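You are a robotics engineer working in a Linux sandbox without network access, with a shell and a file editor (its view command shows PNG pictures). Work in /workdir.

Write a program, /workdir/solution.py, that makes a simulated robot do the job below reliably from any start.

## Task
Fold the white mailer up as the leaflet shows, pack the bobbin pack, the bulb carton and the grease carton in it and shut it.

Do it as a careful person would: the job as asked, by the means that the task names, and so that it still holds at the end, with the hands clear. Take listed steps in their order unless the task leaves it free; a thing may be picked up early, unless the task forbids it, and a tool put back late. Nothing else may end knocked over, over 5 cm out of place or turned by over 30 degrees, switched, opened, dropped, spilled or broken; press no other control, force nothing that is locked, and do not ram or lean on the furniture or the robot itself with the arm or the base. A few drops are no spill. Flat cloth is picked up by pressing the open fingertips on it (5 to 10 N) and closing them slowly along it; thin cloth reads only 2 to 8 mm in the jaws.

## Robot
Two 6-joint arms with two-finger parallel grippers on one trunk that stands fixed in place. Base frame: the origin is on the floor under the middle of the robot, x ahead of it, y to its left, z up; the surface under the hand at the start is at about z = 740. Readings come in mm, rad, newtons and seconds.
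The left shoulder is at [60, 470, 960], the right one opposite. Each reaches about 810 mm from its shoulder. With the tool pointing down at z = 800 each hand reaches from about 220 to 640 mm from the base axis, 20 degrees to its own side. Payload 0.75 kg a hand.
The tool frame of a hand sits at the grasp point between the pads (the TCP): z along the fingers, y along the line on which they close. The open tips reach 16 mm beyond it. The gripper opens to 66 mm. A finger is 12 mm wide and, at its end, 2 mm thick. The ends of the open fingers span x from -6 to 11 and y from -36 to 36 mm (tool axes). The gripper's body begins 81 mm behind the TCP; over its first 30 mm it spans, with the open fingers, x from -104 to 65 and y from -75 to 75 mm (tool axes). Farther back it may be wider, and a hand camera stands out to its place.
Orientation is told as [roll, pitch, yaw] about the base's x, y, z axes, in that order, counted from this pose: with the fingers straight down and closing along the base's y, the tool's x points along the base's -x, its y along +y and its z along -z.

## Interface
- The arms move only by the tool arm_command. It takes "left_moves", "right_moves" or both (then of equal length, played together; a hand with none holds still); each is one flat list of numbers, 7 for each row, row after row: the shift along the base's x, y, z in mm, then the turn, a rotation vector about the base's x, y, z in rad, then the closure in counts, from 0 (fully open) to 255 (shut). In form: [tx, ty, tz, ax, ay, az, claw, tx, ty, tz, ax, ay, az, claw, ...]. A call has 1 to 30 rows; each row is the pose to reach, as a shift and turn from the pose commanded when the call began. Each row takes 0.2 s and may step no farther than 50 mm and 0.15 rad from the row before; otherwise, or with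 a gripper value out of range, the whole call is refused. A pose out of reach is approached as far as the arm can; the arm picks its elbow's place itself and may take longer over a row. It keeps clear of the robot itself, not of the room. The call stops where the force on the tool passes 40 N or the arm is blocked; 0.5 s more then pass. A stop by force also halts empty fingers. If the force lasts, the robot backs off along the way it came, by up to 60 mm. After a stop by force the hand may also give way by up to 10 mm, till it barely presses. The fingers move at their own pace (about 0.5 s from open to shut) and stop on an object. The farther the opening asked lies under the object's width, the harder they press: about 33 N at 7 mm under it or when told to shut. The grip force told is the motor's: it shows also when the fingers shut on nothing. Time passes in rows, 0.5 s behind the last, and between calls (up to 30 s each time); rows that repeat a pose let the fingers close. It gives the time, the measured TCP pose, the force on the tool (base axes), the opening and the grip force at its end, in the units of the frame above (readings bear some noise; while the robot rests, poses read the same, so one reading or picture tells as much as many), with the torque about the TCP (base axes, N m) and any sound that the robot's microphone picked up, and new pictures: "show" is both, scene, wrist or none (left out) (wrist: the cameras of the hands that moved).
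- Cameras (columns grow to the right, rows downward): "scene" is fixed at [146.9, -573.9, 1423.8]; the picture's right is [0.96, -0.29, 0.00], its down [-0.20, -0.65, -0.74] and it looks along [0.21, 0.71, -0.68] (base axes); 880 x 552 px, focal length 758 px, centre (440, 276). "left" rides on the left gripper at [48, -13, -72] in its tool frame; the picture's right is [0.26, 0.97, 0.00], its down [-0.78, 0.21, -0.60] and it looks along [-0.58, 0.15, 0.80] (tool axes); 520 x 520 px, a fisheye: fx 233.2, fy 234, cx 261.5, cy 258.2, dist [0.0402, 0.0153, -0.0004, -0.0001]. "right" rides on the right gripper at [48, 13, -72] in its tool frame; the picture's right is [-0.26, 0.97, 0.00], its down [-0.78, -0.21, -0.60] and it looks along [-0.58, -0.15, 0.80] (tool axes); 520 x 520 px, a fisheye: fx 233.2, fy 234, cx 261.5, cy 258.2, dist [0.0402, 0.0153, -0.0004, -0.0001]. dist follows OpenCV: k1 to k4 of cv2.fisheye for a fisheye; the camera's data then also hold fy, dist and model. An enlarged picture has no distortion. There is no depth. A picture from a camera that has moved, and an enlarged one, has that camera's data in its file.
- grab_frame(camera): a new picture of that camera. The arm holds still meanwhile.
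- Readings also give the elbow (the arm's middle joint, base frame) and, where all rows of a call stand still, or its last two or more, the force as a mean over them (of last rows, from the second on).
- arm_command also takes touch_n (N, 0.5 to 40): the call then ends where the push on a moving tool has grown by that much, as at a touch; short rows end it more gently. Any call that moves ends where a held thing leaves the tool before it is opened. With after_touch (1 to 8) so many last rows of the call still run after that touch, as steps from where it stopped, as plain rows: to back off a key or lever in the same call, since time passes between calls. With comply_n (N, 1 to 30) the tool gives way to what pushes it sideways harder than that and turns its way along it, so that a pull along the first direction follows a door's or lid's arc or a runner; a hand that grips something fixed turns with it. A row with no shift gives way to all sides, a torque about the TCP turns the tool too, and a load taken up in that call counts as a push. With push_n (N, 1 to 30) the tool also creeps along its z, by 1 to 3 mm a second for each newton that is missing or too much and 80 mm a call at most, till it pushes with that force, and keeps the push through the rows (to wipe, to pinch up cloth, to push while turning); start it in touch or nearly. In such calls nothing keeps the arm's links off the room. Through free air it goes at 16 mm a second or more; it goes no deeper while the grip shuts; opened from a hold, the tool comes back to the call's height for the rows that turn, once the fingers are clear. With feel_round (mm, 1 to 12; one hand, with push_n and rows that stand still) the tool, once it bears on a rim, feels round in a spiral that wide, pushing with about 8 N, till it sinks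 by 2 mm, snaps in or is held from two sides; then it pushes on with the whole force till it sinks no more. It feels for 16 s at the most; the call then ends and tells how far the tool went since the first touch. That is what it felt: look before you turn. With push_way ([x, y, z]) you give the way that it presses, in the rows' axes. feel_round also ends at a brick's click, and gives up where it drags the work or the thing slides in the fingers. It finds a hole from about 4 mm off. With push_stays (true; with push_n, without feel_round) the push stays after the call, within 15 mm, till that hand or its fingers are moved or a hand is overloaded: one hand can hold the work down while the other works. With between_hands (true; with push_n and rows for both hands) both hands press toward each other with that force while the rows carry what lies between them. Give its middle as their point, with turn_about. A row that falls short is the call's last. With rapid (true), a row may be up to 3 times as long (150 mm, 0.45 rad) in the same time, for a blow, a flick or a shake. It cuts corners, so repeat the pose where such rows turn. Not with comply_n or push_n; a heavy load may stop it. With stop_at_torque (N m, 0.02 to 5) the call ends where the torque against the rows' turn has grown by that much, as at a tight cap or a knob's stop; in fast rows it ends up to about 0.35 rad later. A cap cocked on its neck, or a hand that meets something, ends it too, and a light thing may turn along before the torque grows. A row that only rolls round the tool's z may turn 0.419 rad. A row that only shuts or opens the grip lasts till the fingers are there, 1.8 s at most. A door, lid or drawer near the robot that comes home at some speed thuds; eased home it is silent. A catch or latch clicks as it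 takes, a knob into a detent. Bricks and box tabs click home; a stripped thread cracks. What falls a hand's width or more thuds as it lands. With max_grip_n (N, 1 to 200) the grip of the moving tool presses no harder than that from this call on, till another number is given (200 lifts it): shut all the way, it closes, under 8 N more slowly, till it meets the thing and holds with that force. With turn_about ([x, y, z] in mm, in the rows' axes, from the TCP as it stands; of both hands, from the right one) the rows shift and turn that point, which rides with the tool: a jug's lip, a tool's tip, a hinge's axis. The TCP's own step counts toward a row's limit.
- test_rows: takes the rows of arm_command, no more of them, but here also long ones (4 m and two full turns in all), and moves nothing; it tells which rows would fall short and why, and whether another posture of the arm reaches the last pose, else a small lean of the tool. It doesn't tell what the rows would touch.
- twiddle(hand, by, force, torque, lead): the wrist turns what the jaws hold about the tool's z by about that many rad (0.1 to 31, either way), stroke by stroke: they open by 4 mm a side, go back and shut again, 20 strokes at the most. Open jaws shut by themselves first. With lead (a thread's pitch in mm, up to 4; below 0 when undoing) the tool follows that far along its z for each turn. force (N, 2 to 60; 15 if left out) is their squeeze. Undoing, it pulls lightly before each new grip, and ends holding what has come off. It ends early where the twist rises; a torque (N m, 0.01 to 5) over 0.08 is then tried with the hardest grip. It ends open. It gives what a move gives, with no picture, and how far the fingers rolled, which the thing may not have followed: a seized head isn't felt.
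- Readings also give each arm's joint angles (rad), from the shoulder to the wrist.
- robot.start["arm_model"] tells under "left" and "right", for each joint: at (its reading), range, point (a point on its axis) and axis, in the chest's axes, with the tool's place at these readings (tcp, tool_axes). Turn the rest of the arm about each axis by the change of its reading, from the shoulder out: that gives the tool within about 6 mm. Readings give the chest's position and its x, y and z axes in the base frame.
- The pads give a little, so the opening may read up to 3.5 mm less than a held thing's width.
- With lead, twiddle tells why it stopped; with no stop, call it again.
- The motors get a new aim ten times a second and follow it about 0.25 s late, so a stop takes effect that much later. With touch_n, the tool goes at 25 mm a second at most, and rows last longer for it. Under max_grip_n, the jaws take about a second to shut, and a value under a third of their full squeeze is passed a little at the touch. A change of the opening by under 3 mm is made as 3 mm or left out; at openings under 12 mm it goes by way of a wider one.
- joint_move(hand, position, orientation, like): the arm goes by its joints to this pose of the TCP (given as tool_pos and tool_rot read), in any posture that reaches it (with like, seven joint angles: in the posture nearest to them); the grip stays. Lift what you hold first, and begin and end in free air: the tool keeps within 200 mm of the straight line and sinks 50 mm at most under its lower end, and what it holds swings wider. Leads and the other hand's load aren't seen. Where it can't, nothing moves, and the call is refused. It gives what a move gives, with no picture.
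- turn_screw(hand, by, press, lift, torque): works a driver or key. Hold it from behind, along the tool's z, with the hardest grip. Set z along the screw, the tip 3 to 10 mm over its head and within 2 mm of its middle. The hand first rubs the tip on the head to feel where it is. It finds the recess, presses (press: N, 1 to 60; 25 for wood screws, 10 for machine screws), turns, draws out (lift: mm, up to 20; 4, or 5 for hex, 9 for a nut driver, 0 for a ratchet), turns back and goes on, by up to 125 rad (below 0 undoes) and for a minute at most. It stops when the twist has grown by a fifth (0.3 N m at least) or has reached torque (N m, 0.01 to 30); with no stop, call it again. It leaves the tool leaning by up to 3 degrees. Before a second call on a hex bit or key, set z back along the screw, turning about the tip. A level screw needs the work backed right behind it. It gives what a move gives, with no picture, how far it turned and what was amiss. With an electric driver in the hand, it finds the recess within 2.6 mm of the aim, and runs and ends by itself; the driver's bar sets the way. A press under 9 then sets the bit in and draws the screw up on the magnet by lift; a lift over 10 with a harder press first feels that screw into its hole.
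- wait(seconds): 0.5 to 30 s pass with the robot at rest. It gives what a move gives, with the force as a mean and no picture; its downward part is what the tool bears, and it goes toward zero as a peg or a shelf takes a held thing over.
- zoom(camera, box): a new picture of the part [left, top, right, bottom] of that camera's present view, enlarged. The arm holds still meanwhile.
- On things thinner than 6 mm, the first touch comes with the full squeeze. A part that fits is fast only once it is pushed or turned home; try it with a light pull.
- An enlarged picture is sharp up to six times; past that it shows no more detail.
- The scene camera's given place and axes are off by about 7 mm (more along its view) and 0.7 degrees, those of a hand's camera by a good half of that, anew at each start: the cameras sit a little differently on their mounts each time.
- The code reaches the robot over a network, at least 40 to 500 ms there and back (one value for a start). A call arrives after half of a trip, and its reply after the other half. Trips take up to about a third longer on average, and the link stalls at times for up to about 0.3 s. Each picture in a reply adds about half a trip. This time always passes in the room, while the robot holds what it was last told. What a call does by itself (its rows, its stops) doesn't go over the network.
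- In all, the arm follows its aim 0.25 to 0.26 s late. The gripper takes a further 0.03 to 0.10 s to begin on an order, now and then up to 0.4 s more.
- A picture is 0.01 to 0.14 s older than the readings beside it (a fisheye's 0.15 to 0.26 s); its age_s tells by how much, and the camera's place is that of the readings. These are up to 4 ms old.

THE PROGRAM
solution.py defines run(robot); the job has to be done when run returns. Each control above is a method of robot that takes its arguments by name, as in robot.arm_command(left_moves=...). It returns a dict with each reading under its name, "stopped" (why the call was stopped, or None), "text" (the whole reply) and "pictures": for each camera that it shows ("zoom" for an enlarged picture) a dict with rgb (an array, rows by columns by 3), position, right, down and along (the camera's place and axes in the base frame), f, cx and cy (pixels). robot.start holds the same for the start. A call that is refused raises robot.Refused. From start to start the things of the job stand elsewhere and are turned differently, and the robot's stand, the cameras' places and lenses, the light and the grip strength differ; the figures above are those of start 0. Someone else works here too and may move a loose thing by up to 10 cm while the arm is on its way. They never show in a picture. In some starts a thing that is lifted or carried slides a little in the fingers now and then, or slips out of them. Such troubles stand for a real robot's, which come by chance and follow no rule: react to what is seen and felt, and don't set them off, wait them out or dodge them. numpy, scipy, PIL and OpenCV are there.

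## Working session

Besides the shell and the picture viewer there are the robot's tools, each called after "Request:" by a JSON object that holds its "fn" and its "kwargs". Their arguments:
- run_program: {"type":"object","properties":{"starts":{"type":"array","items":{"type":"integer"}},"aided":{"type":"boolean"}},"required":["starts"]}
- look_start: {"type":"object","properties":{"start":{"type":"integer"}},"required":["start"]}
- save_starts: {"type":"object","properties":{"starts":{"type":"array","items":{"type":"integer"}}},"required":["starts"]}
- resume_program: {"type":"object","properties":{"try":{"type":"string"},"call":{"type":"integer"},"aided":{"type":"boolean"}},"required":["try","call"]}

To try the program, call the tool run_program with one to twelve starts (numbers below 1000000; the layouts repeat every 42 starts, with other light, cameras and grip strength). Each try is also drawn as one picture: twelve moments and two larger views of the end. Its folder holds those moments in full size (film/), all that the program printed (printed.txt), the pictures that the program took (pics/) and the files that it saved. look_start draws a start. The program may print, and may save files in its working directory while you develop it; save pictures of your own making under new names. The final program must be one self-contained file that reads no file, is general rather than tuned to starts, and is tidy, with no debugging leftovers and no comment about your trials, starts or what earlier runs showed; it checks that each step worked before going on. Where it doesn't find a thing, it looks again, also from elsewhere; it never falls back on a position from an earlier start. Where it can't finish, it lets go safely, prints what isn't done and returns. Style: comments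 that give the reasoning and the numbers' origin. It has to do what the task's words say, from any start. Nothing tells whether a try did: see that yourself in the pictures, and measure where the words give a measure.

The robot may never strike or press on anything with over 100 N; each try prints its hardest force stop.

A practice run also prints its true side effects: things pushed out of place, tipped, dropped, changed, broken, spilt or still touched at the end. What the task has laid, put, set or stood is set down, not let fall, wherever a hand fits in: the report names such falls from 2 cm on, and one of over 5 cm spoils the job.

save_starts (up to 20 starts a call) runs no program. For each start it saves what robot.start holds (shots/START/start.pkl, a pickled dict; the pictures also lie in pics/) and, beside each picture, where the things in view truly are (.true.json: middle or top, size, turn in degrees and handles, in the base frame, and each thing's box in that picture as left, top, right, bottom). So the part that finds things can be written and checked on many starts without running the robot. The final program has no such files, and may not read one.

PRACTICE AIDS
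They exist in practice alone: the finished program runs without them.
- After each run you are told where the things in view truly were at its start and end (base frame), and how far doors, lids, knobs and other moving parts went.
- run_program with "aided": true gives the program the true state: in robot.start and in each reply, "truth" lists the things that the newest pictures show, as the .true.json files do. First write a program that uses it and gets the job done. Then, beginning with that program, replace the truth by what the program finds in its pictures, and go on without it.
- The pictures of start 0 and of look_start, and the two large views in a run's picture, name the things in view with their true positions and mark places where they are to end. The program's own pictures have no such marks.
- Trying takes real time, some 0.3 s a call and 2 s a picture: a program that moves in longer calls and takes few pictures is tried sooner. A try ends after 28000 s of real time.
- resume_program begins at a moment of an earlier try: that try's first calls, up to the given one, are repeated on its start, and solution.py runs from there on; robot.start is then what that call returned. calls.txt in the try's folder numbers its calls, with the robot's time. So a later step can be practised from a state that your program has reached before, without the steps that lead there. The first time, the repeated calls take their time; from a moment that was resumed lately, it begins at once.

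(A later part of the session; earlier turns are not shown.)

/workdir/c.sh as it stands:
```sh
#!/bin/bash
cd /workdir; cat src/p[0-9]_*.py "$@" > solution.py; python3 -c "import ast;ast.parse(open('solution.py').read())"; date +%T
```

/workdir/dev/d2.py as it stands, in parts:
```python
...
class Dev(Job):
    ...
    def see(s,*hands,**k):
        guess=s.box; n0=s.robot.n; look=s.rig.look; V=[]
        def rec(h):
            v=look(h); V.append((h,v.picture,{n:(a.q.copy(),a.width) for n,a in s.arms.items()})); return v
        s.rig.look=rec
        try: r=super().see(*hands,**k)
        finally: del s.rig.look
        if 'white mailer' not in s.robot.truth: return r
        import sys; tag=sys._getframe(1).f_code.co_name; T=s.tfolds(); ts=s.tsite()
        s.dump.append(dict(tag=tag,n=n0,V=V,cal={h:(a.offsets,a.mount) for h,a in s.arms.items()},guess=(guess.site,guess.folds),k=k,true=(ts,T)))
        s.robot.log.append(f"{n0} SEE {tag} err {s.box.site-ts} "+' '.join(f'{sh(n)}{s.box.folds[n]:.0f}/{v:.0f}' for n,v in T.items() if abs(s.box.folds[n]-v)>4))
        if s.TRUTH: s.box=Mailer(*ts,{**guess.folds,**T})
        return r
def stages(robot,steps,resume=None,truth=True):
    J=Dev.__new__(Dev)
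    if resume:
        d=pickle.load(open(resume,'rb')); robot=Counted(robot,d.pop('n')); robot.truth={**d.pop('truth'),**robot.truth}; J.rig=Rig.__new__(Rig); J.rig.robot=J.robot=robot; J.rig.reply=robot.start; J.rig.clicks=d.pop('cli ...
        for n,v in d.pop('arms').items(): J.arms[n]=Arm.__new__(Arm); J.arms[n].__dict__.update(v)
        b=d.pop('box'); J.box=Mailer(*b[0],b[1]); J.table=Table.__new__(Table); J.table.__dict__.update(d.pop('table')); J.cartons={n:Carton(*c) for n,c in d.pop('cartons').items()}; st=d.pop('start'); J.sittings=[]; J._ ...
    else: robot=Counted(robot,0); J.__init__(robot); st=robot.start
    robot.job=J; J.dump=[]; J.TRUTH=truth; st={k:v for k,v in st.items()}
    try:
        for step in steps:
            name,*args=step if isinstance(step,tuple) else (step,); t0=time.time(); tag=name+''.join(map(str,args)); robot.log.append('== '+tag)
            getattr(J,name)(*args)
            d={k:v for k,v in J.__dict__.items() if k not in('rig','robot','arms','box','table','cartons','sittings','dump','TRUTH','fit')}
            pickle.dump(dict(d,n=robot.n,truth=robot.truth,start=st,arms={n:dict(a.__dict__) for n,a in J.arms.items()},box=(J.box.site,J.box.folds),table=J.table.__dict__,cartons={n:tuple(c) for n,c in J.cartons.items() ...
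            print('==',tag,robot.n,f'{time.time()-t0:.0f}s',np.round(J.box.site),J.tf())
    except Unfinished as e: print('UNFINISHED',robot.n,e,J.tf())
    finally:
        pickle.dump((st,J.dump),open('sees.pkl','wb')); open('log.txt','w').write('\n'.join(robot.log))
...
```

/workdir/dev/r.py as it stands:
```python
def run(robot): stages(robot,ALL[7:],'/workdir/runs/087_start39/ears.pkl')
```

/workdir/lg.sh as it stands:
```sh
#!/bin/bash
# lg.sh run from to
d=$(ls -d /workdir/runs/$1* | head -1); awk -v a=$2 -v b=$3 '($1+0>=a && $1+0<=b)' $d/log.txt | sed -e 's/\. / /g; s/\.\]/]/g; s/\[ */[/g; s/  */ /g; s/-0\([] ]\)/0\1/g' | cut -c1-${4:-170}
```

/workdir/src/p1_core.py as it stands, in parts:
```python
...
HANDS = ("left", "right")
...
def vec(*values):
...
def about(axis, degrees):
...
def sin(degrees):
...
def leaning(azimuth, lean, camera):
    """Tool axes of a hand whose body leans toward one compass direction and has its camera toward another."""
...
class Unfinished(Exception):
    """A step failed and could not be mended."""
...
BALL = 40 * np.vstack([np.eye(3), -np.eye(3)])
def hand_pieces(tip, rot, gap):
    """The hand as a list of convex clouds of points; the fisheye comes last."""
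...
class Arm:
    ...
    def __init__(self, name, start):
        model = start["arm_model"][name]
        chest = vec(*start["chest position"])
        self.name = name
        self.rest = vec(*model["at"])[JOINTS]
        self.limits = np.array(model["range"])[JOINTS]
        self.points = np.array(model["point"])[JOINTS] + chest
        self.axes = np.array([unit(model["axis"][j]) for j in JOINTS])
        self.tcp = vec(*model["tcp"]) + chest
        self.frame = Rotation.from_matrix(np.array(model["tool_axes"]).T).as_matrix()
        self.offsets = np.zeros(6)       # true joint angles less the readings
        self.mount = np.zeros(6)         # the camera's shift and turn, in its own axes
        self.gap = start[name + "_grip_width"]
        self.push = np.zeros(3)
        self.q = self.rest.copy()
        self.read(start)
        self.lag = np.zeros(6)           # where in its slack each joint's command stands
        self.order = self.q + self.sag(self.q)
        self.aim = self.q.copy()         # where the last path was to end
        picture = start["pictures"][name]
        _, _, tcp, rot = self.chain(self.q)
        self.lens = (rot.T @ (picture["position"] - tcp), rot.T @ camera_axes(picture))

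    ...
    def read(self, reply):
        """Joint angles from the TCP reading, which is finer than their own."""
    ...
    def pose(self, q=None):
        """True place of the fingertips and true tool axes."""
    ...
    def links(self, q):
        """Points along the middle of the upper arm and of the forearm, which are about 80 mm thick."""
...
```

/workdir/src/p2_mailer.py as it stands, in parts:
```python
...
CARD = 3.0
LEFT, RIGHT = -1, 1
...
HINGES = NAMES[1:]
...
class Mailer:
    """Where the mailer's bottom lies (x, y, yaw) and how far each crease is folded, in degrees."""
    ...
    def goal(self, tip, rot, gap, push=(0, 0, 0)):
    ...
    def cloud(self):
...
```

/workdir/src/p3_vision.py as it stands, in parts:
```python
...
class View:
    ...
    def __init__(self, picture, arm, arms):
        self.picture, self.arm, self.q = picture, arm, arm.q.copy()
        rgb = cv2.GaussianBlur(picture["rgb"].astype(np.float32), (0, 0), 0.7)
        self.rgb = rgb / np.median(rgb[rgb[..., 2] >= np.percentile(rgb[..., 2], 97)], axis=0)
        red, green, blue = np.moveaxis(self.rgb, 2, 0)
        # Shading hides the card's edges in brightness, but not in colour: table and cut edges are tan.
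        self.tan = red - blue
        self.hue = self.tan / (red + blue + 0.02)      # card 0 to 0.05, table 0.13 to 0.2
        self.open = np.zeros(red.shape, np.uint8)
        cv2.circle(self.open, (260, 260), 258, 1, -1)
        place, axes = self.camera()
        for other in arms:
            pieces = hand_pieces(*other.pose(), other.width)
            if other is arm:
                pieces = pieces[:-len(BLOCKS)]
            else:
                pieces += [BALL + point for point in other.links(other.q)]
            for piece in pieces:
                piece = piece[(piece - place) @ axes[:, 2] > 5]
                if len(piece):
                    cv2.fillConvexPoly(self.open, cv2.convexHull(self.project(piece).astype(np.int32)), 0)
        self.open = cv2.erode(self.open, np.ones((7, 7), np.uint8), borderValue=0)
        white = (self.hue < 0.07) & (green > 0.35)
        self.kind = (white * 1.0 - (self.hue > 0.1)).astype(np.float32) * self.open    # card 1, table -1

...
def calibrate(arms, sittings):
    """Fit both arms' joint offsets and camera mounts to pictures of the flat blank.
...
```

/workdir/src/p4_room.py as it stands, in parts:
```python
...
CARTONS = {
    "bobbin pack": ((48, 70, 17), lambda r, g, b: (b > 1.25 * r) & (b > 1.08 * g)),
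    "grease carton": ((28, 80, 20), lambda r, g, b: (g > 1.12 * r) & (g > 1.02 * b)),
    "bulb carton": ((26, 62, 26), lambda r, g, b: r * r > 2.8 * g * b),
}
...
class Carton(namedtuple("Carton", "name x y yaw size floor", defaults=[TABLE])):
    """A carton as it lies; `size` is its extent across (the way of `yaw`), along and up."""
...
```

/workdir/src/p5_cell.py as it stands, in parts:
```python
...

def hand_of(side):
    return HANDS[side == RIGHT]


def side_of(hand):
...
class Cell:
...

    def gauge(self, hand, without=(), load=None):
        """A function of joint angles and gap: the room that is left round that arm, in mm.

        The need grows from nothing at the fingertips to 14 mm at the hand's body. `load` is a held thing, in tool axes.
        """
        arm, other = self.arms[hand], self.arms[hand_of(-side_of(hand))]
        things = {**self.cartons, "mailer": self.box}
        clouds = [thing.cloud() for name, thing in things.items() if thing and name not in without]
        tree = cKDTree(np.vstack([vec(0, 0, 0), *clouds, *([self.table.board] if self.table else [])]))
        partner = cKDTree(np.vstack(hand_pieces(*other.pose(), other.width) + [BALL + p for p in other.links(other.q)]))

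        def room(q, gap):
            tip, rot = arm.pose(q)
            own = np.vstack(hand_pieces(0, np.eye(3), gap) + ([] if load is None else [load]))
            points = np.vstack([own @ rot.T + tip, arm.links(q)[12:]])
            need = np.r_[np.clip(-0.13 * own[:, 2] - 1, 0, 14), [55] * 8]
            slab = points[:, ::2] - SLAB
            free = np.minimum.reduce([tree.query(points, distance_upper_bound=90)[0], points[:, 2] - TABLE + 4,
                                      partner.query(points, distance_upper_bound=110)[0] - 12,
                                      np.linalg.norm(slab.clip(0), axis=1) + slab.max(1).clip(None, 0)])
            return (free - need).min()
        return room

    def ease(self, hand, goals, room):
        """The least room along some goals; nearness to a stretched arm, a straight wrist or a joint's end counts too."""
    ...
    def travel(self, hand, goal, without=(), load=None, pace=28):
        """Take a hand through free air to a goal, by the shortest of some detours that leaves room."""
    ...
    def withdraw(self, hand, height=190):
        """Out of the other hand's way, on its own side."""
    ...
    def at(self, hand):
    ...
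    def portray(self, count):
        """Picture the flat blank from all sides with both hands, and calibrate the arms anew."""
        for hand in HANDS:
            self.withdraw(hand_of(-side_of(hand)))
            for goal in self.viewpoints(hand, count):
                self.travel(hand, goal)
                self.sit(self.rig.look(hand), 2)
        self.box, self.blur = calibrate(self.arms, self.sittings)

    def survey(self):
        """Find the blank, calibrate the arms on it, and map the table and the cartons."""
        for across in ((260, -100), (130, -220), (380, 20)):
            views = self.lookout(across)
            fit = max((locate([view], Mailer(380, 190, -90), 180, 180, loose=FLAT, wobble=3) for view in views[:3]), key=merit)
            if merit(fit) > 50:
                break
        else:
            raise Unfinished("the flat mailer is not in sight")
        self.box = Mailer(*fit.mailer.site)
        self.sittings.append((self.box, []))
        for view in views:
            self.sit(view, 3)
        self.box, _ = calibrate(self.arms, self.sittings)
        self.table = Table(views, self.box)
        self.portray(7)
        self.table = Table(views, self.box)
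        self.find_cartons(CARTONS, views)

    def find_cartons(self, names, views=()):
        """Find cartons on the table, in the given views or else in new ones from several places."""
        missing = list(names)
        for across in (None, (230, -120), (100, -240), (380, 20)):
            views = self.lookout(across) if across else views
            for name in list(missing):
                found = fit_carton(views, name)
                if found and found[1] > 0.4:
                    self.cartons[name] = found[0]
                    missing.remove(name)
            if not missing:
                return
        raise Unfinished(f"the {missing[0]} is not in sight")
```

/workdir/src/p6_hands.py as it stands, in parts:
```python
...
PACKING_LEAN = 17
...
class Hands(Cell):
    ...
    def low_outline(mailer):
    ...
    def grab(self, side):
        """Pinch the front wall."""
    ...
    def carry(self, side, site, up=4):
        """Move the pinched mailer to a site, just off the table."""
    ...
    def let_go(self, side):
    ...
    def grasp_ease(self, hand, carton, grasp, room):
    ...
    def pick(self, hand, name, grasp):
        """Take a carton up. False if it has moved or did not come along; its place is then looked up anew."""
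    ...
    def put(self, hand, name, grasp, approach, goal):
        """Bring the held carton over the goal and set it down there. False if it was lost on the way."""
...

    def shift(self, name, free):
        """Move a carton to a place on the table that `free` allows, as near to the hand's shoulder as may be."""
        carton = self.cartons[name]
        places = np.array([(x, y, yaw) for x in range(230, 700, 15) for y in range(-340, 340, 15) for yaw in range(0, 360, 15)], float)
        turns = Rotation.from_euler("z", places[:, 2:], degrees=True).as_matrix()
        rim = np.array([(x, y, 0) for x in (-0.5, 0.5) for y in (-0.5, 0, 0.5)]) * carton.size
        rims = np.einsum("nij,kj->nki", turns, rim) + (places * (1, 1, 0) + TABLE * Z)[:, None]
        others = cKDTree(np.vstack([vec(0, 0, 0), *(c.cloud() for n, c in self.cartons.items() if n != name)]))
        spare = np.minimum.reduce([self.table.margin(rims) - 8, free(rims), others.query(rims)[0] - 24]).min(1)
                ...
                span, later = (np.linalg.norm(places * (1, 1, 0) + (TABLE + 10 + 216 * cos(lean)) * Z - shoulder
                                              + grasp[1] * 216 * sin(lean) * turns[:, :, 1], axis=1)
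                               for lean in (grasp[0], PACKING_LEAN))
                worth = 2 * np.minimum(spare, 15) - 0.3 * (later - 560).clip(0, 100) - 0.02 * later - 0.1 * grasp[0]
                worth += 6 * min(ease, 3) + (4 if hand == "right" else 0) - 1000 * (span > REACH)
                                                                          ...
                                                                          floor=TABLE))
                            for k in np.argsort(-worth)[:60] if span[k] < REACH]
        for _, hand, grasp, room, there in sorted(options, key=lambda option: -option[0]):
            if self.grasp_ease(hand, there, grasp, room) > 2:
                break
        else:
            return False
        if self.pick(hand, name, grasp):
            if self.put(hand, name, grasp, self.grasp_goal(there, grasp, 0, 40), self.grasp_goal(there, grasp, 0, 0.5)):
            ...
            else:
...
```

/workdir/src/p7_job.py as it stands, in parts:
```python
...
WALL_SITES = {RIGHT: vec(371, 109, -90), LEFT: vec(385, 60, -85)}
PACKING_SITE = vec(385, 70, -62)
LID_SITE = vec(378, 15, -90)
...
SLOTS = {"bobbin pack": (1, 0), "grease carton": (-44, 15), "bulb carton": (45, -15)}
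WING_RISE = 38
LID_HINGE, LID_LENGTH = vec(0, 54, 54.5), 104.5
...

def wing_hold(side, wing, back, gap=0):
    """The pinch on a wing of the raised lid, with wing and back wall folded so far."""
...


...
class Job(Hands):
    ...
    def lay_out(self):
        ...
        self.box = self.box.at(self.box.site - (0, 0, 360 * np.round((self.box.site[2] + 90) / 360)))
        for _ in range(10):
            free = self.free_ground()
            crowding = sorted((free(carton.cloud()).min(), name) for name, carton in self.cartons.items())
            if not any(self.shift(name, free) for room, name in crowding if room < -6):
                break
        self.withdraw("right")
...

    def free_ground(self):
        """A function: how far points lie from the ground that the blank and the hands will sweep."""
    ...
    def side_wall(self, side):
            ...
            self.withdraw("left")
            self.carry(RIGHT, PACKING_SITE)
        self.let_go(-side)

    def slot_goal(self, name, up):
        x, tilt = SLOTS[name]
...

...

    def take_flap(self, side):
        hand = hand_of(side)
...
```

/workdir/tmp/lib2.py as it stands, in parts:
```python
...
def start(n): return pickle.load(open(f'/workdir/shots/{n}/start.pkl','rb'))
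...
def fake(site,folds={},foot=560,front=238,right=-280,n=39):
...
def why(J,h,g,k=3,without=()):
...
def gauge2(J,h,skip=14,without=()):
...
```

```bash
cd /workdir && cat > tmp/t12.py <<'E'
from lib2 import *
F={'back':89,'front':89}; F.update({(e,s):89.5 for e in('front ear','back ear','outer','top','inner') for s in(-1,1)})
for h in ('right','left'):
  for site in [(385,70,-62),(375,55,-62),(360,55,-62),(345,65,-62),(345,70,-50),(330,70,-62),(330,60,-75),(330,80,-45),(340,100,-62),(360,130,-90),(380,110,-90)]:
    J=fake(site,F,foot=550); out=[]
    for n in SLOTS:
        J.cartons={n:Carton(n,0,0,0,vec(*CARTONS[n][0]))}; room=gauge2(J,h,without=[n])
        out.append([round(J.ease(h,[J.slot_goal(n,up)._replace(gap=CARTONS[n][0][0]+6)],room)) if J.ease(h,[J.slot_goal(n,up)],room)>-1e9 else None for up in (0,70)])
    print(h,site,out,why(J,h,J.slot_goal(n,70),2))
E
python3 tmp/t12.py
```

```text
right (385, 70, -62) [[5, 6], [5, 6], [5, 1]] span:1 | eye@88-flap:6
right (375, 55, -62) [[5, 6], [5, 6], [5, 6]] eye@88-flap:6 | span:10
right (360, 55, -62) [[5, 6], [5, 6], [5, 6]] eye@88-flap:6 | span:14
right (345, 65, -62) [[5, 6], [0, 6], [5, 6]] eye@88-flap:6 | span:12
right (345, 70, -50) [[5, 6], [5, 6], [5, 6]] eye@88-flap:6 | span:15
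right (330, 70, -62) [[-6, 6], [-13, 6], [3, 6]] eye@88-flap:6 | span:13
right (330, 60, -75) [[-11, 6], [-14, 6], [-8, 6]] eye@88-flap:6 | span:11
right (330, 80, -45) [[5, 6], [-1, 6], [5, 6]] eye@88-flap:6 | span:15
right (340, 100, -62) [[3, 3], [-5, 6], [2, -3]] span:-3 | limit:5
right (360, 130, -90) [[None, None], [None, None], [None, None]] UNREACHABLE
right (380, 110, -90) [[None, None], [None, None], [None, None]] UNREACHABLE
left (385, 70, -62) [[5, 6], [5, 6], [5, 6]] eye@88-flap:6 | eye@88-lid:19
left (375, 55, -62) [[5, 6], [5, 6], [5, 6]] eye@88-flap:6 | eye@88-lid:19
left (360, 55, -62) [[5, 6], [5, 6], [5, 6]] eye@88-flap:6 | eye@88-lid:19
left (345, 65, -62) [[5, 6], [0, 6], [5, 6]] eye@88-flap:6 | eye@88-lid:19
left (345, 70, -50) [[5, 6], [5, 6], [5, 6]] eye@88-flap:6 | eye@88-lid:19
left (330, 70, -62) [[-6, 6], [-13, 6], [3, 6]] eye@88-flap:6 | eye@88-lid:19
left (330, 60, -75) [[-11, 6], [-14, 6], [-8, 6]] eye@88-flap:6 | eye@88-lid:19
left (330, 80, -45) [[5, 6], [-1, 6], [5, 6]] eye@88-flap:6 | eye@88-lid:19
left (340, 100, -62) [[3, 6], [-5, 6], [5, 6]] eye@88-flap:6 | eye@88-lid:19
left (360, 130, -90) [[5, 6], [5, 6], [5, 6]] eye@88-flap:6 | q5:16
left (380, 110, -90) [[5, 6], [5, 6], [5, 6]] eye@88-flap:6 | q5:19
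```

```bash
cd /workdir && python3 - <<'E'
p='src/p7_job.py'; s=open(p).read()
s=s.replace("PACKING_SITE = vec(385, 70, -62)","PACKING_SITES = [vec(362, 58, -56), vec(345, 75, -45), vec(385, 45, -70), vec(360, 20, -90), vec(380, 120, -90)]\nASIDE_SITE = vec(385, 200, -90)")
s=s.replace("self.carry(RIGHT, PACKING_SITE)","self.carry(RIGHT, PACKING_SITES[0])")
a=s.index('    def slot_goal'); b=s.index('    def take_flap')
s=s[:a]+'''    def move_box(self, site):
        side = LEFT if max(site[1], self.box.site[1]) > 100 else RIGHT
        self.withdraw(hand_of(-side))
        self.grab(side)
        self.carry(side, site, 3)
        self.let_go(side)

    def packer(self, carton, box):
        """The room, hand and grasp with which a carton is best taken to its slot in a box."""
        options = []
        for hand in HANDS[::-1]:
            room = self.gauge(hand, [carton.name, "partner"], mailer=box)
            reach = self.ease(hand, [slot_goal(box, carton, up) for up in (0, 80)], lambda q, gap: 99)
            options += [(min(3, reach, self.grasp_ease(hand, carton, grasp, room)), hand, grasp)
                        for grasp in ((PACKING_LEAN, 1, 1), (PACKING_LEAN, -1, 1))]
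        return max(options, key=lambda option: option[0])

    def make_way(self, name):
        """Move the box, or else the carton, so that a hand can take the one to the other."""
        others = cKDTree(np.vstack([carton.cloud() for carton in self.cartons.values()]))
        for site in PACKING_SITES:
            way = np.vstack([self.low_outline(self.box.at(between)) for between in np.linspace(self.box.site, site, 6)[1:]])
            if (site[0] > self.table.front + 75 and others.query(way)[0].min() > 8
                    and self.packer(self.cartons[name], self.box.at(site))[0] > 1):
                return self.move_box(site)
        box = self.box.at(PACKING_SITES[0])
        for _ in range(2):
            near = cKDTree(np.vstack([box.cloud(), self.box.cloud()]) * (1, 1, 0))
            if self.shift(name, lambda points: near.query(points * (1, 1, 0))[0] - 45, lambda there: self.packer(there, box)[0] > 2):
                return
            self.move_box(ASIDE_SITE)
        raise Unfinished(f"the {name} lies where no hand can take it")

    def pack(self, name):
        for _ in range(10):
            ease, hand, grasp = self.packer(self.cartons[name], self.box)
            if ease < -1:
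                self.make_way(name)
                continue
            self.withdraw(hand_of(-side_of(hand)))
            self.travel(hand, slot_goal(self.box, self.cartons[name], 80)._replace(gap=66))
            self.see(hand)
            if self.pick(hand, name, grasp):
                if self.put(hand, name, grasp, *(slot_goal(self.box, self.cartons[name], up) for up in (70, 0))):
                    del self.cartons[name]
                    return
                self.find_cartons([name])
        raise Unfinished(f"the {name} is not packed")

    def pack_all(self):
        for name in SLOTS:
            self.pack(name)
        self.move_box(LID_SITE)

'''+s[b:]
s=s.replace('''def wing_hold(''','''def slot_goal(box, carton, up):
    """The held carton so far above its place in the box; at the side walls the hand tilts away from them."""
    x, tilt = SLOTS[carton.name]
    height = CARD + max(7, carton.size[2] / 2 - 1) + abs(sin(tilt)) * carton.size[0] / 2 + 1
    return box.goal(vec(x + 0.008 * tilt * up, 4, height + up), about(Y, tilt) @ leaning(-90, PACKING_LEAN, 90), 0)


def wing_hold(''')
s=s.replace('''            crowding = sorted((free(carton.cloud()).min(), name) for name, carton in self.cartons.items())
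            if not any(self.shift(name, free) for room, name in crowding if room < -6):
''','''            crowding = sorted((free(carton.cloud()).min(), name) for name, carton in self.cartons.items())
            if not any(self.shift(name, free, handy) for room, name in crowding if room < -6):
''')
s=s.replace('''        for _ in range(10):
            free = self.free_ground()''','''
        def handy(carton):
            return self.packer(carton, Mailer(*PACKING_SITES[0], OPEN_BOX))[0] > 2

        for _ in range(10):
            free = self.free_ground()''')
s=s.replace("WING_RISE = 38","OPEN_BOX = {name: 90 for name in HINGES if name not in (\"lid\", \"flap\", (\"wing\", LEFT), (\"wing\", RIGHT))}\nWING_RISE = 38")
open(p,'w').write(s)
p='src/p6_hands.py'; s=open(p).read()
s=s.replace('def shift(self, name, free):','def shift(self, name, free, handy):')
s=s.replace('''        for _, hand, grasp, room, there in sorted(options, key=lambda option: -option[0]):
            if self.grasp_ease(hand, there, grasp, room) > 2:
                break
        else:
            return False
''','''        fallback = None
        for _, hand, grasp, room, there in sorted(options, key=lambda option: -option[0]):
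            if self.grasp_ease(hand, there, grasp, room) > 2:
                fallback = fallback or (hand, grasp, there)
                if handy(there):
                    break
        else:
            if not fallback:
                return False
            hand, grasp, there = fallback
''')
open(p,'w').write(s)
p='src/p5_cell.py'; s=open(p).read()
s=s.replace('def gauge(self, hand, without=(), load=None):','def gauge(self, hand, without=(), load=None, mailer=None):')
s=s.replace('things = {**self.cartons, "mailer": self.box}','things = {**self.cartons, "mailer": mailer or self.box}')
s=s.replace('''        partner = cKDTree(np.vstack(hand_pieces(*other.pose(), other.width) + [BALL + p for p in other.links(other.q)]))
''','''        partner = hand_pieces(*other.pose(), other.width) + [BALL + point for point in other.links(other.q)]
        partner = cKDTree(np.zeros((1, 3)) if "partner" in without else np.vstack(partner))
''')
open(p,'w').write(s)
E
echo "def run(robot): stages(robot,ALL[9:],'/workdir/runs/089_start39/side_wall-1.pkl')" > dev/r.py; ./c.sh dev/d2.py dev/r.py
```

```text
06:00:22
```

Request:
{"fn": "resume_program", "kwargs": {"try": "089_start39", "call": 413, "aided": true}}

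```text
start 39: the program ran to its end; ended at 1519 s after 109 calls; force stops 0; side effects: none; picture: runs/090_start39/film.png
truly, at the start (base frame, mm): white mailer middle [320.0, 115.0, 741.0], turned -90.0 degrees; bobbin pack middle [511.0, -94.0, 748.0], turned -104.0 degrees; white mailer inside top [324.0, 115.0, 743.0], turned -90.0 degrees; bulb carton middle [423.0, -125.0, 753.0], turned 169.0 degrees; grease carton middle [324.0, -195.0, 750.0], turned -52.0 degrees; white mailer left back ear middle [399.0, 219.0, 741.0], turned to 0.0 degrees (shut 90.0, open 0.0); white mailer back wall middle [400.0, 115.0, 741.0], turned to -0.0 degrees (shut 90.0, open 0.0); white mailer left outer wall middle [319.0, 225.0, 741.0], turned to -0.0 degrees (shut 90.0, open 0.0); white mailer left lid wing middle [480.0, 207.0, 741.0], turned to 0.0 degrees (shut 90.0, open 0.0); white mailer left wall top middle [319.0, 255.0, 741.0], turned to 0.0 degrees (shut 90.0, open 0.0); white mailer lid middle [479.0, 115.0, 741.0], turned to -0.0 degrees (shut 90.0, open 0.0); white mailer left inner wall middle [319.0, 284.0, 741.0], turned to 0.0 degrees (shut 90.0, open 0.0); white mailer left front ear middle [240.0, 218.0, 741.0], turned to -0.0 degrees (shut 90.0, open 0.0); white mailer front wall middle [239.0, 115.0, 741.0], turned to -0.0 degrees (shut 90.0, open 0.0); white mailer right back ear middle [399.0, 12.0, 741.0], turned to 0.0 degrees (shut 90.0, open 0.0); white mailer right lid wing middle [480.0, 24.0, 741.0], turned to 0.0 degrees (shut 90.0, open 0.0)
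truly, at the end (base frame, mm): white mailer middle [344.0, 69.0, 741.0], turned -45.0 degrees; bobbin pack middle [348.0, 69.0, 751.0], turned -44.0 degrees; white mailer inside top [347.0, 72.0, 743.0], turned -45.0 degrees; bulb carton middle [408.0, -239.0, 753.0], turned 104.0 degrees; grease carton middle [314.0, 109.0, 753.0], turned 136.0 degrees; white mailer left lid wing middle [319.0, 173.0, 848.0], turned to -1.6 degrees (shut 90.0, open 0.0); white mailer tuck flap middle [383.0, 108.0, 922.0], turned to 0.0 degrees (shut 90.0, open 0.0); white mailer lid middle [383.0, 108.0, 847.0], turned to 0.5 degrees (shut 90.0, open 0.0); white mailer left wall top middle [288.0, 126.0, 795.0], turned to 87.3 degrees (shut 90.0, open 0.0); white mailer right wall top middle [401.0, 12.0, 795.0], turned to 86.9 degrees (shut 90.0, open 0.0); white mailer right front ear middle [379.0, -9.0, 767.0], turned to 89.5 degrees (shut 90.0, open 0.0); white mailer left outer wall middle [285.0, 128.0, 768.0], turned to 89.5 degrees (shut 90.0, open 0.0); white mailer right lid wing middle [447.0, 43.0, 848.0], turned to -0.4 degrees (shut 90.0, open 0.0); white mailer left inner wall middle [290.0, 123.0, 769.0], turned to 91.9 degrees (shut 90.0, open 0.0); white mailer front wall middle [306.0, 31.0, 768.0], turned to 89.3 degrees (shut 90.0, open 0.0); white mailer right outer wall middle [403.0, 10.0, 768.0], turned to 89.5 degrees (shut 90.0, open 0.0)
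truly, parts that move: white mailer left back ear turns from 90 (shut) to 0 (open) degrees: 0 at the start, 0 to 90 on the way, 89.5 at the end; white mailer back wall turns from 90 (shut) to 0 (open) degrees: -0 at the start, -0 to 91.6 on the way, 89.5 at the end; white mailer left outer wall turns from 90 (shut) to 0 (open) degrees: -0 at the start, -0 to 90.5 on the way, 89.5 at the end; white mailer left lid wing turns from 90 (shut) to 0 (open) degrees: 0 at the start, -17.8 to 41.7 on the way, -1.6 at the end; white mailer left wall top turns from 90 (shut) to 0 (open) degrees: 0 at the start, 0 to 99.2 on the way, 87.3 at the end; white mailer lid turns from 90 (shut) to 0 (open) degrees: -0 at the start, -2.5 to 2.8 on the way, 0.5 at the end; white mailer left inner wall turns from 90 (shut) to 0 (open) degrees: 0 at the start, 0 to 109.3 on the way, 91.9 at the end; white mailer left front ear turns from 90 (shut) to 0 (open) degrees: -0 at the start, -0 to 90 on the way, 89.5 at the end
UNFINISHED 522 the right arm cannot reach [ 302.   20. 1266.] front89 back90 feL90 beL90 oL90 tL87 iL92 wL-2 feR90 beR90 oR90 tR87 iR92
```

```bash
cd /workdir && ./lg.sh 090 414 522 190 | sed -e 's/ front89.*//' | cut -c1-100 | awk '{printf "%s | ", $0; if (NR%2==0) print ""}'
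```

```text
414 withdraw l[-300.5 97.3 190.3] g64 F[-2 -5 -3] [0 1 0] t0 | 415 grab r[57.4 -55.9 77.6] g30 F[-3 11 -4] [0 1 0] t0 | 
415 SEE grab err [-0.3 -0.8 -0.5] tL81/87 iL98/92 | 417 grab r[30.8 -59.9 37.1] g30 F[4 -11 4] [0 0 0] t0 | 
418 grab r[31.2 -57.1 38.5] g30 F[1 -5 3] [0 0 0] t0 | 419 grab r[32.9 -57.9 37.7] g30 F[2 -7 -1] [0 0 0] t0 | 
420 grab r[31.7 -55.6 39.9] g30 F[0 -1 -5] [0 0 0] t0 | 421 grab r[32.7 -55 40.6] g30 F[-4 12 -5] [0 0 0] t0 | 
422 grab r[32.3 -56.9 40.7] g3 F[5 -11 4] [-1 0 0] t0 | 423 carry r[32.4 -58 41.6] g3 F[-1 2 -5] [-3 -1 0] t0 | 
424 carry r[33.6 -57.5 40.9] g3 F[1 -12 3] [-1 -3 -1] t0 | 425 let_go r[33.1 -56.3 40.7] g3 F[2 -12 4] [-1 -1 0] t0 | 
426 let_go r[59.9 -60 74.4] g30 F[0 8 -5] [-1 -1 0] t0 | 427 withdraw l[-225.8 205.6 190.1] g64 F[5 5 0] [-1 -1 0] t0 | 
428 pack r[27.4 -37.3 143.7] g48 F[0 3 -4] [-1 -1 0] t0 | 429 pack r[0.9 2.3 91.4] g66 F[5 -16 1] [-1 -1 0] t0 | 
429 SEE pack err [0.2 0.2 -0.4]  | 431 pick r[237.9 3.3 66.1] g66 F[-1 -17 2] [0 0 0] t0 | 
433 pick r[236.3 1.2 26.5] g66 F[0 3 2] [0 0 0] t0 | 434 pick r[236.3 3.3 7.4] g66 F[0 -15 3] [0 0 0] t0 | 
435 pick r[236.9 2 7.6] g46 F[0 18 1] [0 0 0] t0 | 436 pick r[236.4 1.8 19.2] g46 F[0 -2 -5] [0 0 0] t0 | 
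437 put r[69.6 -64.5 129 ] g46 F[4 -11 0] [0 0 0] t0 | 438 put r[1.8 5.1 81.2] g46 F[6 -16 1] [0 0 0] t0 | 
439 put r[0.6 3.4 30.9] g46 F[-1 4 3] [0 0 0] t0 | 440 put r[-0.6 3.2 29 ] g46 F[6 -16 2] [0 0 0] t0 | 
441 put r[3.4 3.8 26 ] g46 F[-6 16 -5] [0 0 0] t0 | 442 put r[1.6 4.2 30.2] g46 F[1 0 -6] [0 0 0] t0 | 
443 put r[0.9 4 12.3] g46 F[1 0 3] [0 0 0] t0 | 444 put r[-0.4 4.2 83.8] g54 F[-2 6 -4] [0 0 0] t0 | 
445 withdraw l[-224.8 207.3 189.8] g64 F[4 2 0] [0 0 0] t0 | 446 pack r[-33.8 3.3 95.2] g63 F[5 -14 1] [0 0 0] t0 | 
446 SEE pack err [-0.5 0.9 -0.7]  | 448 pick r[100 -129.2 109.4] g63 F[-2 11 -2] [0 0 0] t0 | 
449 pick r[174.2 -201.5 68.3] g63 F[0 2 2] [0 0 0] t0 | 451 pick r[173.6 -200.8 30.2] g54 F[1 3 3] [0 0 0] t0 | 
452 pick r[172.5 -204.3 6.7] g54 F[0 -9 3] [0 0 0] t0 | 453 pick r[173.2 -198.1 11.6] g27 F[-1 5 0] [0 0 0] t0 | 
454 pick r[173.6 -201.9 20.6] g27 F[-1 10 -5] [0 0 0] t0 | 455 put r[42.7 -75.7 115.3] g27 F[3 -12 0] [0 0 0] t0 | 
456 put r[-35.6 3.9 87.1] g27 F[4 -16 1] [0 0 0] t0 | 457 put r[-41 4.2 34.4] g27 F[-2 3 3] [0 0 0] t0 | 
458 put r[-45.8 5.1 19.2] g27 F[3 -6 2] [0 0 0] t0 | 459 put r[-34.1 3.3 85 ] g34 F[-1 -1 -5] [3 -2 0] t0 | 
460 withdraw l[-227 209.1 189.5] g64 F[-6 -3 -1] [3 -2 0] t0 | 461 pack r[57.5 -20.9 114.8] g64 F[6 -13 -1] [3 -2 0] t0 | 
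462 pack r[35.6 4.9 99.3] g64 F[8 -15 1] [3 -2 0] t0 | 462 SEE pack err [0.3 0.3 -0.2]  | 
464 pick r[228 -147.4 75.7] g64 F[-1 10 -3] [0 0 0] t0 | 465 pick r[260.9 -174.6 72 ] g64 F[1 9 -4] [0 0 0] t0 | 
467 withdraw l[-225.6 208.7 191.2] g64 F[-2 -1 -2] [0 0 0] t0 | 468 pack r[61.6 -17.9 96.1] g64 F[5 -13 0] [0 0 0] t0 | 
469 pack r[36.3 4.6 99.1] g64 F[6 -15 0] [0 0 0] t0 | 469 SEE pack err [0.2 0.4 -0.2]  | 
471 pick r[156.3 -122 115.8] g64 F[-1 7 -3] [0 0 0] t0 | 472 pick r[262.1 -197.6 69.3] g64 F[-1 4 1] [0 0 0] t0 | 
474 withdraw l[-227.4 207.8 190.1] g64 F[7 4 1] [0 0 0] t0 | 475 pack r[104.2 -80.9 138.2] g64 F[4 -11 0] [0 0 0] t0 | 
476 pack r[35.8 4.2 99 ] g64 F[6 -15 0] [0 0 0] t0 | 476 SEE pack err [0.7 0.2 -0.2]  | 
478 pick r[233.1 -154 74.9] g64 F[-1 10 -4] [0 0 0] t0 | 479 pick r[262.2 -175.5 73.5] g64 F[0 9 -4] [0 0 0] t0 | 
481 withdraw l[-228.9 206.3 189.7] g64 F[2 0 2] [0 0 0] t0 | 482 pack r[62.9 -18 95.4] g64 F[5 -15 1] [0 0 0] t0 | 
483 pack r[35.5 3.7 99 ] g64 F[7 -16 -1] [0 0 0] t0 | 483 SEE pack err [0.5 0.1 -0.2]  | 
485 pick r[154.9 -118.1 115.9] g64 F[-3 12 -2] [0 0 0] t0 | 486 pick r[263.9 -197.4 70.4] g64 F[0 2 3] [0 0 0] t0 | 
488 withdraw l[-229.6 206.9 188.8] g64 F[-5 -4 -1] [0 0 0] t0 | 489 pack r[103.3 -83 137.1] g64 F[2 -10 0] [0 0 0] t0 | 
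490 pack r[37.6 4.8 98.9] g64 F[5 -16 1] [0 0 0] t0 | 490 SEE pack err [0.7 0.2 -0.2]  | 
492 pick r[192.1 -131.9 101.3] g64 F[-2 10 -2] [0 0 0] t0 | 493 pick r[262.2 -174.2 72.8] g64 F[0 9 -4] [0 0 0] t0 | 
495 withdraw l[-227.2 209.8 189.9] g64 F[-7 -3 -2] [0 0 0] t0 | 496 pack r[62.4 -17.6 95.5] g64 F[5 -14 0] [0 0 0] t0 | 
497 pack r[36.7 3.4 97.9] g64 F[7 -16 0] [0 0 0] t0 | 497 SEE pack err [0.3 0.3 -0.2]  | 
499 pick r[83.8 -67.5 142.6] g64 F[-5 13 0] [0 0 0] t0 | 500 pick r[165.9 -122.5 108.4] g64 F[0 7 -4] [0 0 0] t0 | 
501 pick r[244.8 -180.3 71 ] g64 F[2 7 -4] [0 0 0] t0 | 502 pick r[244.9 -181.4 71 ] g64 F[-1 -2 -5] [0 0 0] t0 | 
504 lookout l[-144.5 80.6 311.2] g0 F[-9 1 -5] [0 0 0] t0 | 505 lookout r[150.7 -173.5 230.7] g23 F[1 -10 -3] [0 0 0] t0 | 
506 lookout r[100.6 -169.7 309.7] g0 F[2 -11 -6] [0 0 0] t0 | 509 lookout l[-142.6 78.7 309.6] g0 F[7 -1 4] [0 0 0] t0 | 
510 lookout r[102 -168.4 310.6] g0 F[-4 10 3] [0 0 0] t0 | 513 lookout l[-54.3 -12 309.3] g0 F[-11 1 -6] [0 0 0] t0 | 
514 lookout r[185.1 -257 310 ] g0 F[-1 6 2] [0 0 0] t0 | 517 lookout l[-52.4 -14.4 311 ] g0 F[10 -4 4] [0 0 0] t0 | 
518 lookout r[186.4 -253.3 309.6] g0 F[-1 9 4] [0 0 0] t0 | 521 lookout l[-232.1 169.3 310.1] g0 F[7 0 4] [0 0 0] t0 | 
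522 lookout l[-249.1 187.5 310.4] g0 F[6 1 2] [0 0 0] t0 | 
```

```bash
cd /workdir && ls runs/090_start39/pics | head -40 | tr '\n' ' '; cat tmp/mosaic.py
```

```text
473_right.json 473_right.png 488_right.json 488_right.png 490_right.json 490_right.png 505_right.json 505_right.png 508_right.json 508_right.png 522_right.json 522_right.png 525_right.json 525_right.png 529_right.json 529_right.png 532_right.json 532_right.png 536_right.json 536_right.png 540_right.json 540_right.png 544_right.json 544_right.png 547_right.json 547_right.png 551_right.json 551_right.png 554_right.json 554_right.png 558_right.json 558_right.png 564_right.json 564_right.png 568_left.json 568_left.png 569_right.json 569_right.png 572_left.json 572_left.png import sys,cv2,numpy as np
def mosaic(files,cols,w,out,labels=None):
    ims=[]
    for i,f in enumerate(files):
        im=cv2.imread(f) if isinstance(f,str) else f
        h=int(im.shape[0]*w/im.shape[1])
        im=cv2.resize(im,(w,h),interpolation=cv2.INTER_AREA if w<im.shape[1] else cv2.INTER_CUBIC)
        if labels: cv2.putText(im,str(labels[i]),(5,18),0,0.55,(0,255,255),2)
        ims.append(im)
    H=max(i.shape[0] for i in ims)
    ims=[np.pad(i,((0,H-i.shape[0]),(0,0),(0,0))) for i in ims]
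    while len(ims)%cols: ims.append(np.zeros_like(ims[0]))
    cv2.imwrite(out,np.vstack([np.hstack(ims[i:i+cols]) for i in range(0,len(ims),cols)]))
if __name__=='__main__':
    mosaic(sys.argv[4:],int(sys.argv[2]),int(sys.argv[3]),sys.argv[1],[f.split('/')[-1] for f in sys.argv[4:]])
```

```bash
cd /workdir/runs/090_start39/pics && python3 /workdir/tmp/mosaic.py /workdir/tmp/m.png 4 350 525_right.png 532_right.png 540_right.png 564_right.png 568_left.png 569_right.png 573_right.png 578_right.png; ls | tail -14 | tr '\n' ' '
```

```text
569_right.json 569_right.png 572_left.json 572_left.png 573_right.json 573_right.png 576_left.json 576_left.png 577_right.json 577_right.png 580_left.json 580_left.png 581_right.json 581_right.png [ WARN:0@0.238] global loadsave.cpp:275 findDecoder imread_('578_right.png'): can't open/read file: check file path/integrity
Traceback (most recent call last):
  File "/workdir/tmp/mosaic.py", line 15, in <module>
    mosaic(sys.argv[4:],int(sys.argv[2]),int(sys.argv[3]),sys.argv[1],[f.split('/')[-1] for f in sys.argv[4:]])
    ~~~~~~^^^^^^^^^^^^^^^^^^^^^^^^^^^^^^^^^^^^^^^^^^^^^^^^^^^^^^^^^^^^^^^^^^^^^^^^^^^^^^^^^^^^^^^^^^^^^^^^^^^^^
  File "/workdir/tmp/mosaic.py", line 6, in mosaic
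    h=int(im.shape[0]*w/im.shape[1])
          ^^^^^^^^
AttributeError: 'NoneType' object has no attribute 'shape'
```

```bash
cd /workdir/runs/090_start39/pics && python3 /workdir/tmp/mosaic.py /workdir/tmp/m.png 4 350 525_right.png 532_right.png 540_right.png 564_right.png 568_left.png 569_right.png 573_right.png 577_right.png
```

```text
(no output)
```

View /workdir/tmp/m.png

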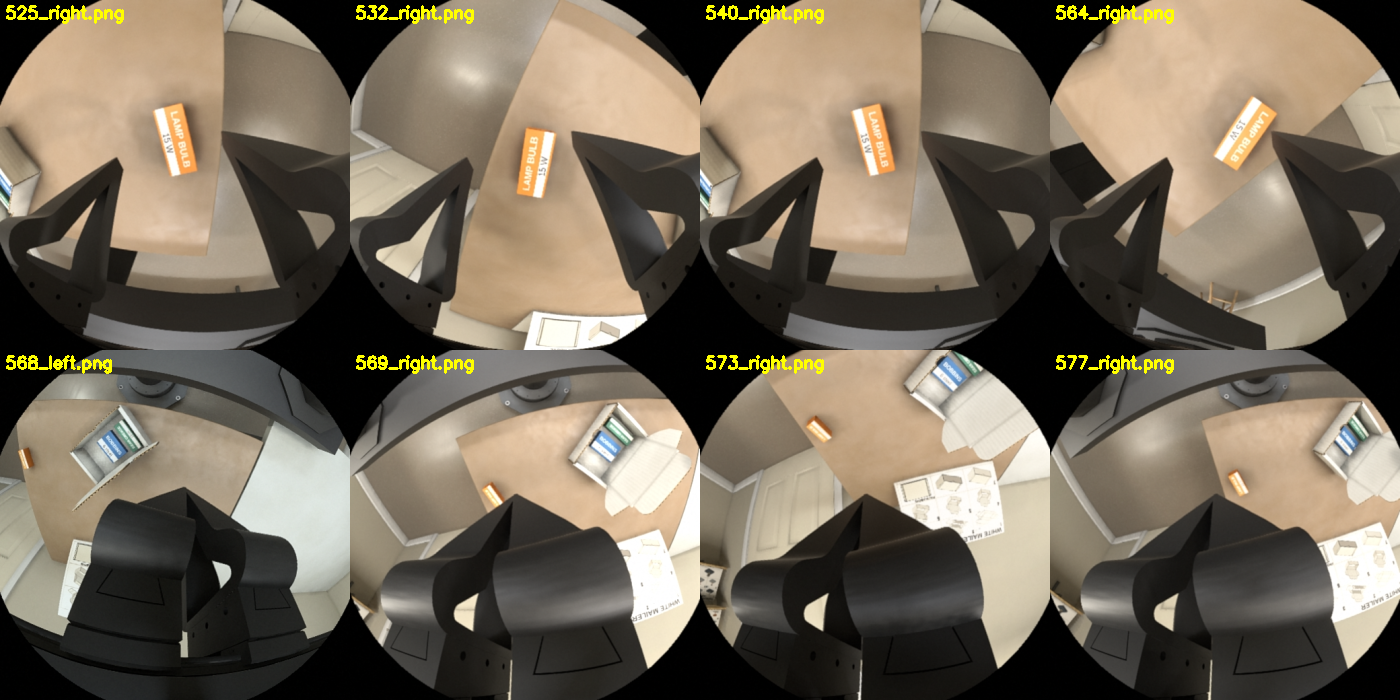

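```bash
cd /workdir && cat > tmp/t13.py <<'E'
import glob,cv2,numpy as np,sys
np.set_printoptions(precision=0,suppress=True,linewidth=200)
for run in ('084_start39','090_start39'):
  for h in ('left','right'):
    out=[]
    for f in sorted(glob.glob(f'/workdir/runs/{run}/pics/*_{h}.png'))[::2 if run[2]=='4' else 1][:22]:
        rgb=cv2.GaussianBlur(cv2.imread(f)[...,::-1].astype('f4'),(0,0),.7); w=np.median(rgb[rgb[...,2]>=np.percentile(rgb[...,2],97)],axis=0)
        out.append(f.split('/')[-1][:3]+':'+','.join(f'{v:.0f}' for v in w))
    print(run,h,' '.join(out))
E
python3 tmp/t13.py
```

```text
084_start39 left 000:204,209,203 009:225,232,227 023:228,235,230 032:215,221,214 042:236,243,236 097:241,248,243 104:224,231,225 111:220,229,227 120:219,224,217 149:241,247,238 187:218,224,218 215:238,244,238 231:254,255,254 244:223,228,220 283:234,241,236 312:247,254,250 322:246,253,248 339:226,233,227 349:229,235,227 407:241,247,239 429:244,251,246
084_start39 right 000:254,249,237 010:245,240,230 056:255,255,249 062:255,251,239 070:230,224,211 076:237,231,218 128:254,249,237 134:253,248,237 140:228,221,209 150:241,235,220 188:238,231,217 200:225,219,206 216:241,235,221 232:238,232,219 245:239,232,219 258:239,232,218 273:245,239,225 289:243,236,223 306:249,242,228 317:238,232,218 333:253,249,239 343:254,249,237
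090_start39 left 568:221,229,223 572:216,222,215 576:236,245,240 580:221,229,223
090_start39 right 473:255,255,255 488:235,231,220 490:242,237,230 505:254,253,246 508:255,255,254 522:229,225,217 525:220,195,170 529:231,226,217 532:255,254,246 536:229,225,215 540:217,192,167 544:224,220,211 547:255,255,254 551:237,233,223 554:213,188,164 558:221,217,208 564:225,199,174 569:255,255,255 573:254,252,246 577:255,255,253 581:255,255,254
```

```bash
cd /workdir && python3 - <<'E'
p='src/p3_vision.py'; s=open(p).read()
s=s.replace('''        self.rgb = rgb / np.median(rgb[rgb[..., 2] >= np.percentile(rgb[..., 2], 97)], axis=0)
''','''        self.white = np.median(rgb[rgb[..., 2] >= np.percentile(rgb[..., 2], 97)], axis=0)
        # A camera's tint stays while its exposure wanders; once it is known, no card need be in the picture.
        self.rgb = rgb / (self.white if arm.white is None else arm.white * max(self.white[2] / arm.white[2], 0.88))
''')
open(p,'w').write(s)
p='src/p1_core.py'; s=open(p).read()
s=s.replace('''        self.gap = start[name + "_grip_width"]
''','''        self.white = None                # how white card looks to the camera
        self.gap = start[name + "_grip_width"]
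''')
open(p,'w').write(s)
p='src/p5_cell.py'; s=open(p).read()
s=s.replace('''        self.box, self.blur = calibrate(self.arms, self.sittings)
''','''            whites = [view.white for _, matches in self.sittings for view, *_ in matches if view.arm.name == hand]
            self.arms[hand].white = np.median(whites, axis=0) if whites else None
        self.box, self.blur = calibrate(self.arms, self.sittings)
''')
s=s.replace("for across in ((260, -100), (130, -220), (380, 20)):","for across in LOOKOUTS:").replace("for across in (None, (230, -120), (100, -240), (380, 20)):","for across in (None, *LOOKOUTS):")
s=s.replace("def hand_of(side):","LOOKOUTS = [(260, -100), (130, -220), (380, -60)]\n\n\ndef hand_of(side):")
open(p,'w').write(s)
p='dev/d2.py'; s=open(p).read()
s=s.replace("J.arms[n].__dict__.update(v)","J.arms[n].white={'left':vec(230,236,230),'right':vec(240,234,221)}[n]; J.arms[n].__dict__.update(v)")
s=s.replace("cal={h:(a.offsets,a.mount) for","cal={h:(a.offsets,a.mount,a.white) for")
open(p,'w').write(s)
E
./c.sh dev/d2.py dev/r.py
```

```text
06:09:39
```

Request:
{"fn": "resume_program", "kwargs": {"try": "089_start39", "call": 413, "aided": true}}

```text
start 39: the program ran to its end; ended at 1651 s after 165 calls; force stops 0; side effects: none; picture: runs/091_start39/film.png
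truly, at the start (base frame, mm): white mailer middle [320.0, 115.0, 741.0], turned -90.0 degrees; bobbin pack middle [511.0, -94.0, 748.0], turned -104.0 degrees; white mailer inside top [324.0, 115.0, 743.0], turned -90.0 degrees; bulb carton middle [423.0, -125.0, 753.0], turned 169.0 degrees; grease carton middle [324.0, -195.0, 750.0], turned -52.0 degrees; white mailer left back ear middle [399.0, 219.0, 741.0], turned to 0.0 degrees (shut 90.0, open 0.0); white mailer back wall middle [400.0, 115.0, 741.0], turned to -0.0 degrees (shut 90.0, open 0.0); white mailer left outer wall middle [319.0, 225.0, 741.0], turned to -0.0 degrees (shut 90.0, open 0.0); white mailer left lid wing middle [480.0, 207.0, 741.0], turned to 0.0 degrees (shut 90.0, open 0.0); white mailer left wall top middle [319.0, 255.0, 741.0], turned to 0.0 degrees (shut 90.0, open 0.0); white mailer lid middle [479.0, 115.0, 741.0], turned to -0.0 degrees (shut 90.0, open 0.0); white mailer left inner wall middle [319.0, 284.0, 741.0], turned to 0.0 degrees (shut 90.0, open 0.0); white mailer left front ear middle [240.0, 218.0, 741.0], turned to -0.0 degrees (shut 90.0, open 0.0); white mailer front wall middle [239.0, 115.0, 741.0], turned to -0.0 degrees (shut 90.0, open 0.0); white mailer right back ear middle [399.0, 12.0, 741.0], turned to 0.0 degrees (shut 90.0, open 0.0); white mailer right lid wing middle [480.0, 24.0, 741.0], turned to 0.0 degrees (shut 90.0, open 0.0)
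truly, at the end (base frame, mm): white mailer right wall top middle [400.0, -69.0, 795.0], turned to 86.6 degrees (shut 90.0, open 0.0); white mailer right outer wall middle [401.0, -73.0, 768.0], turned to 89.5 degrees (shut 90.0, open 0.0); white mailer right inner wall middle [400.0, -66.0, 769.0], turned to 92.6 degrees (shut 90.0, open 0.0); white mailer right lid wing middle [399.0, -61.0, 773.0], turned to 91.8 degrees (shut 90.0, open 0.0); white mailer front wall middle [332.0, 0.0, 768.0], turned to 89.4 degrees (shut 90.0, open 0.0); white mailer lid middle [386.0, 10.0, 792.0], turned to 91.5 degrees (shut 90.0, open 0.0); white mailer tuck flap middle [335.0, 0.0, 767.0], turned to 88.0 degrees (shut 90.0, open 0.0); white mailer left wall top middle [371.0, 88.0, 795.0], turned to 87.2 degrees (shut 90.0, open 0.0); white mailer left outer wall middle [371.0, 92.0, 768.0], turned to 89.5 degrees (shut 90.0, open 0.0); white mailer left inner wall middle [372.0, 85.0, 769.0], turned to 92.0 degrees (shut 90.0, open 0.0); white mailer left lid wing middle [373.0, 81.0, 773.0], turned to 88.8 degrees (shut 90.0, open 0.0); white mailer back wall middle [438.0, 19.0, 768.0], turned to 91.0 degrees (shut 90.0, open 0.0)
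truly, parts that move: white mailer left back ear turns from 90 (shut) to 0 (open) degrees: 0 at the start, 0 to 89.5 on the way, 89.5 at the end; white mailer back wall turns from 90 (shut) to 0 (open) degrees: -0 at the start, -0 to 91.5 on the way, 91 at the end; white mailer left outer wall turns from 90 (shut) to 0 (open) degrees: -0 at the start, -0 to 89.5 on the way, 89.5 at the end; white mailer left lid wing turns from 90 (shut) to 0 (open) degrees: 0 at the start, -1.6 to 155.8 on the way, 88.8 at the end; white mailer left wall top turns from 90 (shut) to 0 (open) degrees: 0 at the start, 0 to 87.3 on the way, 87.2 at the end; white mailer lid turns from 90 (shut) to 0 (open) degrees: -0 at the start, -2.1 to 91.5 on the way, 91.5 at the end; white mailer left inner wall turns from 90 (shut) to 0 (open) degrees: 0 at the start, 0 to 92 on the way, 92 at the end; white mailer left front ear turns from 90 (shut) to 0 (open) degrees: -0 at the start, -0 to 89.5 on the way, 89.5 at the end
== pack_all 485 120s [378.  15. -90.] front89 back90 feL90 beL90 oL90 tL87 iL92 wL-2 feR90 beR90 oR90 tR87 iR92
== wings 526 111s [379.  12. -89.] front90 back90 lid-2 flap2 feL90 beL90 oL90 tL87 iL92 wL90 feR90 beR90 oR90 tR87 iR92 wR92
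== prefold 539 53s [381.  12. -88.] front90 back91 lid31 flap43 feL90 beL90 oL90 tL87 iL92 wL90 feR90 beR90 oR90 tR87 iR92 wR92
== shut 578 78s [389.  12. -79.] front89 back91 lid92 flap88 feL90 beL90 oL90 tL87 iL92 wL89 feR90 beR90 oR90 tR87 iR93 wR92
```

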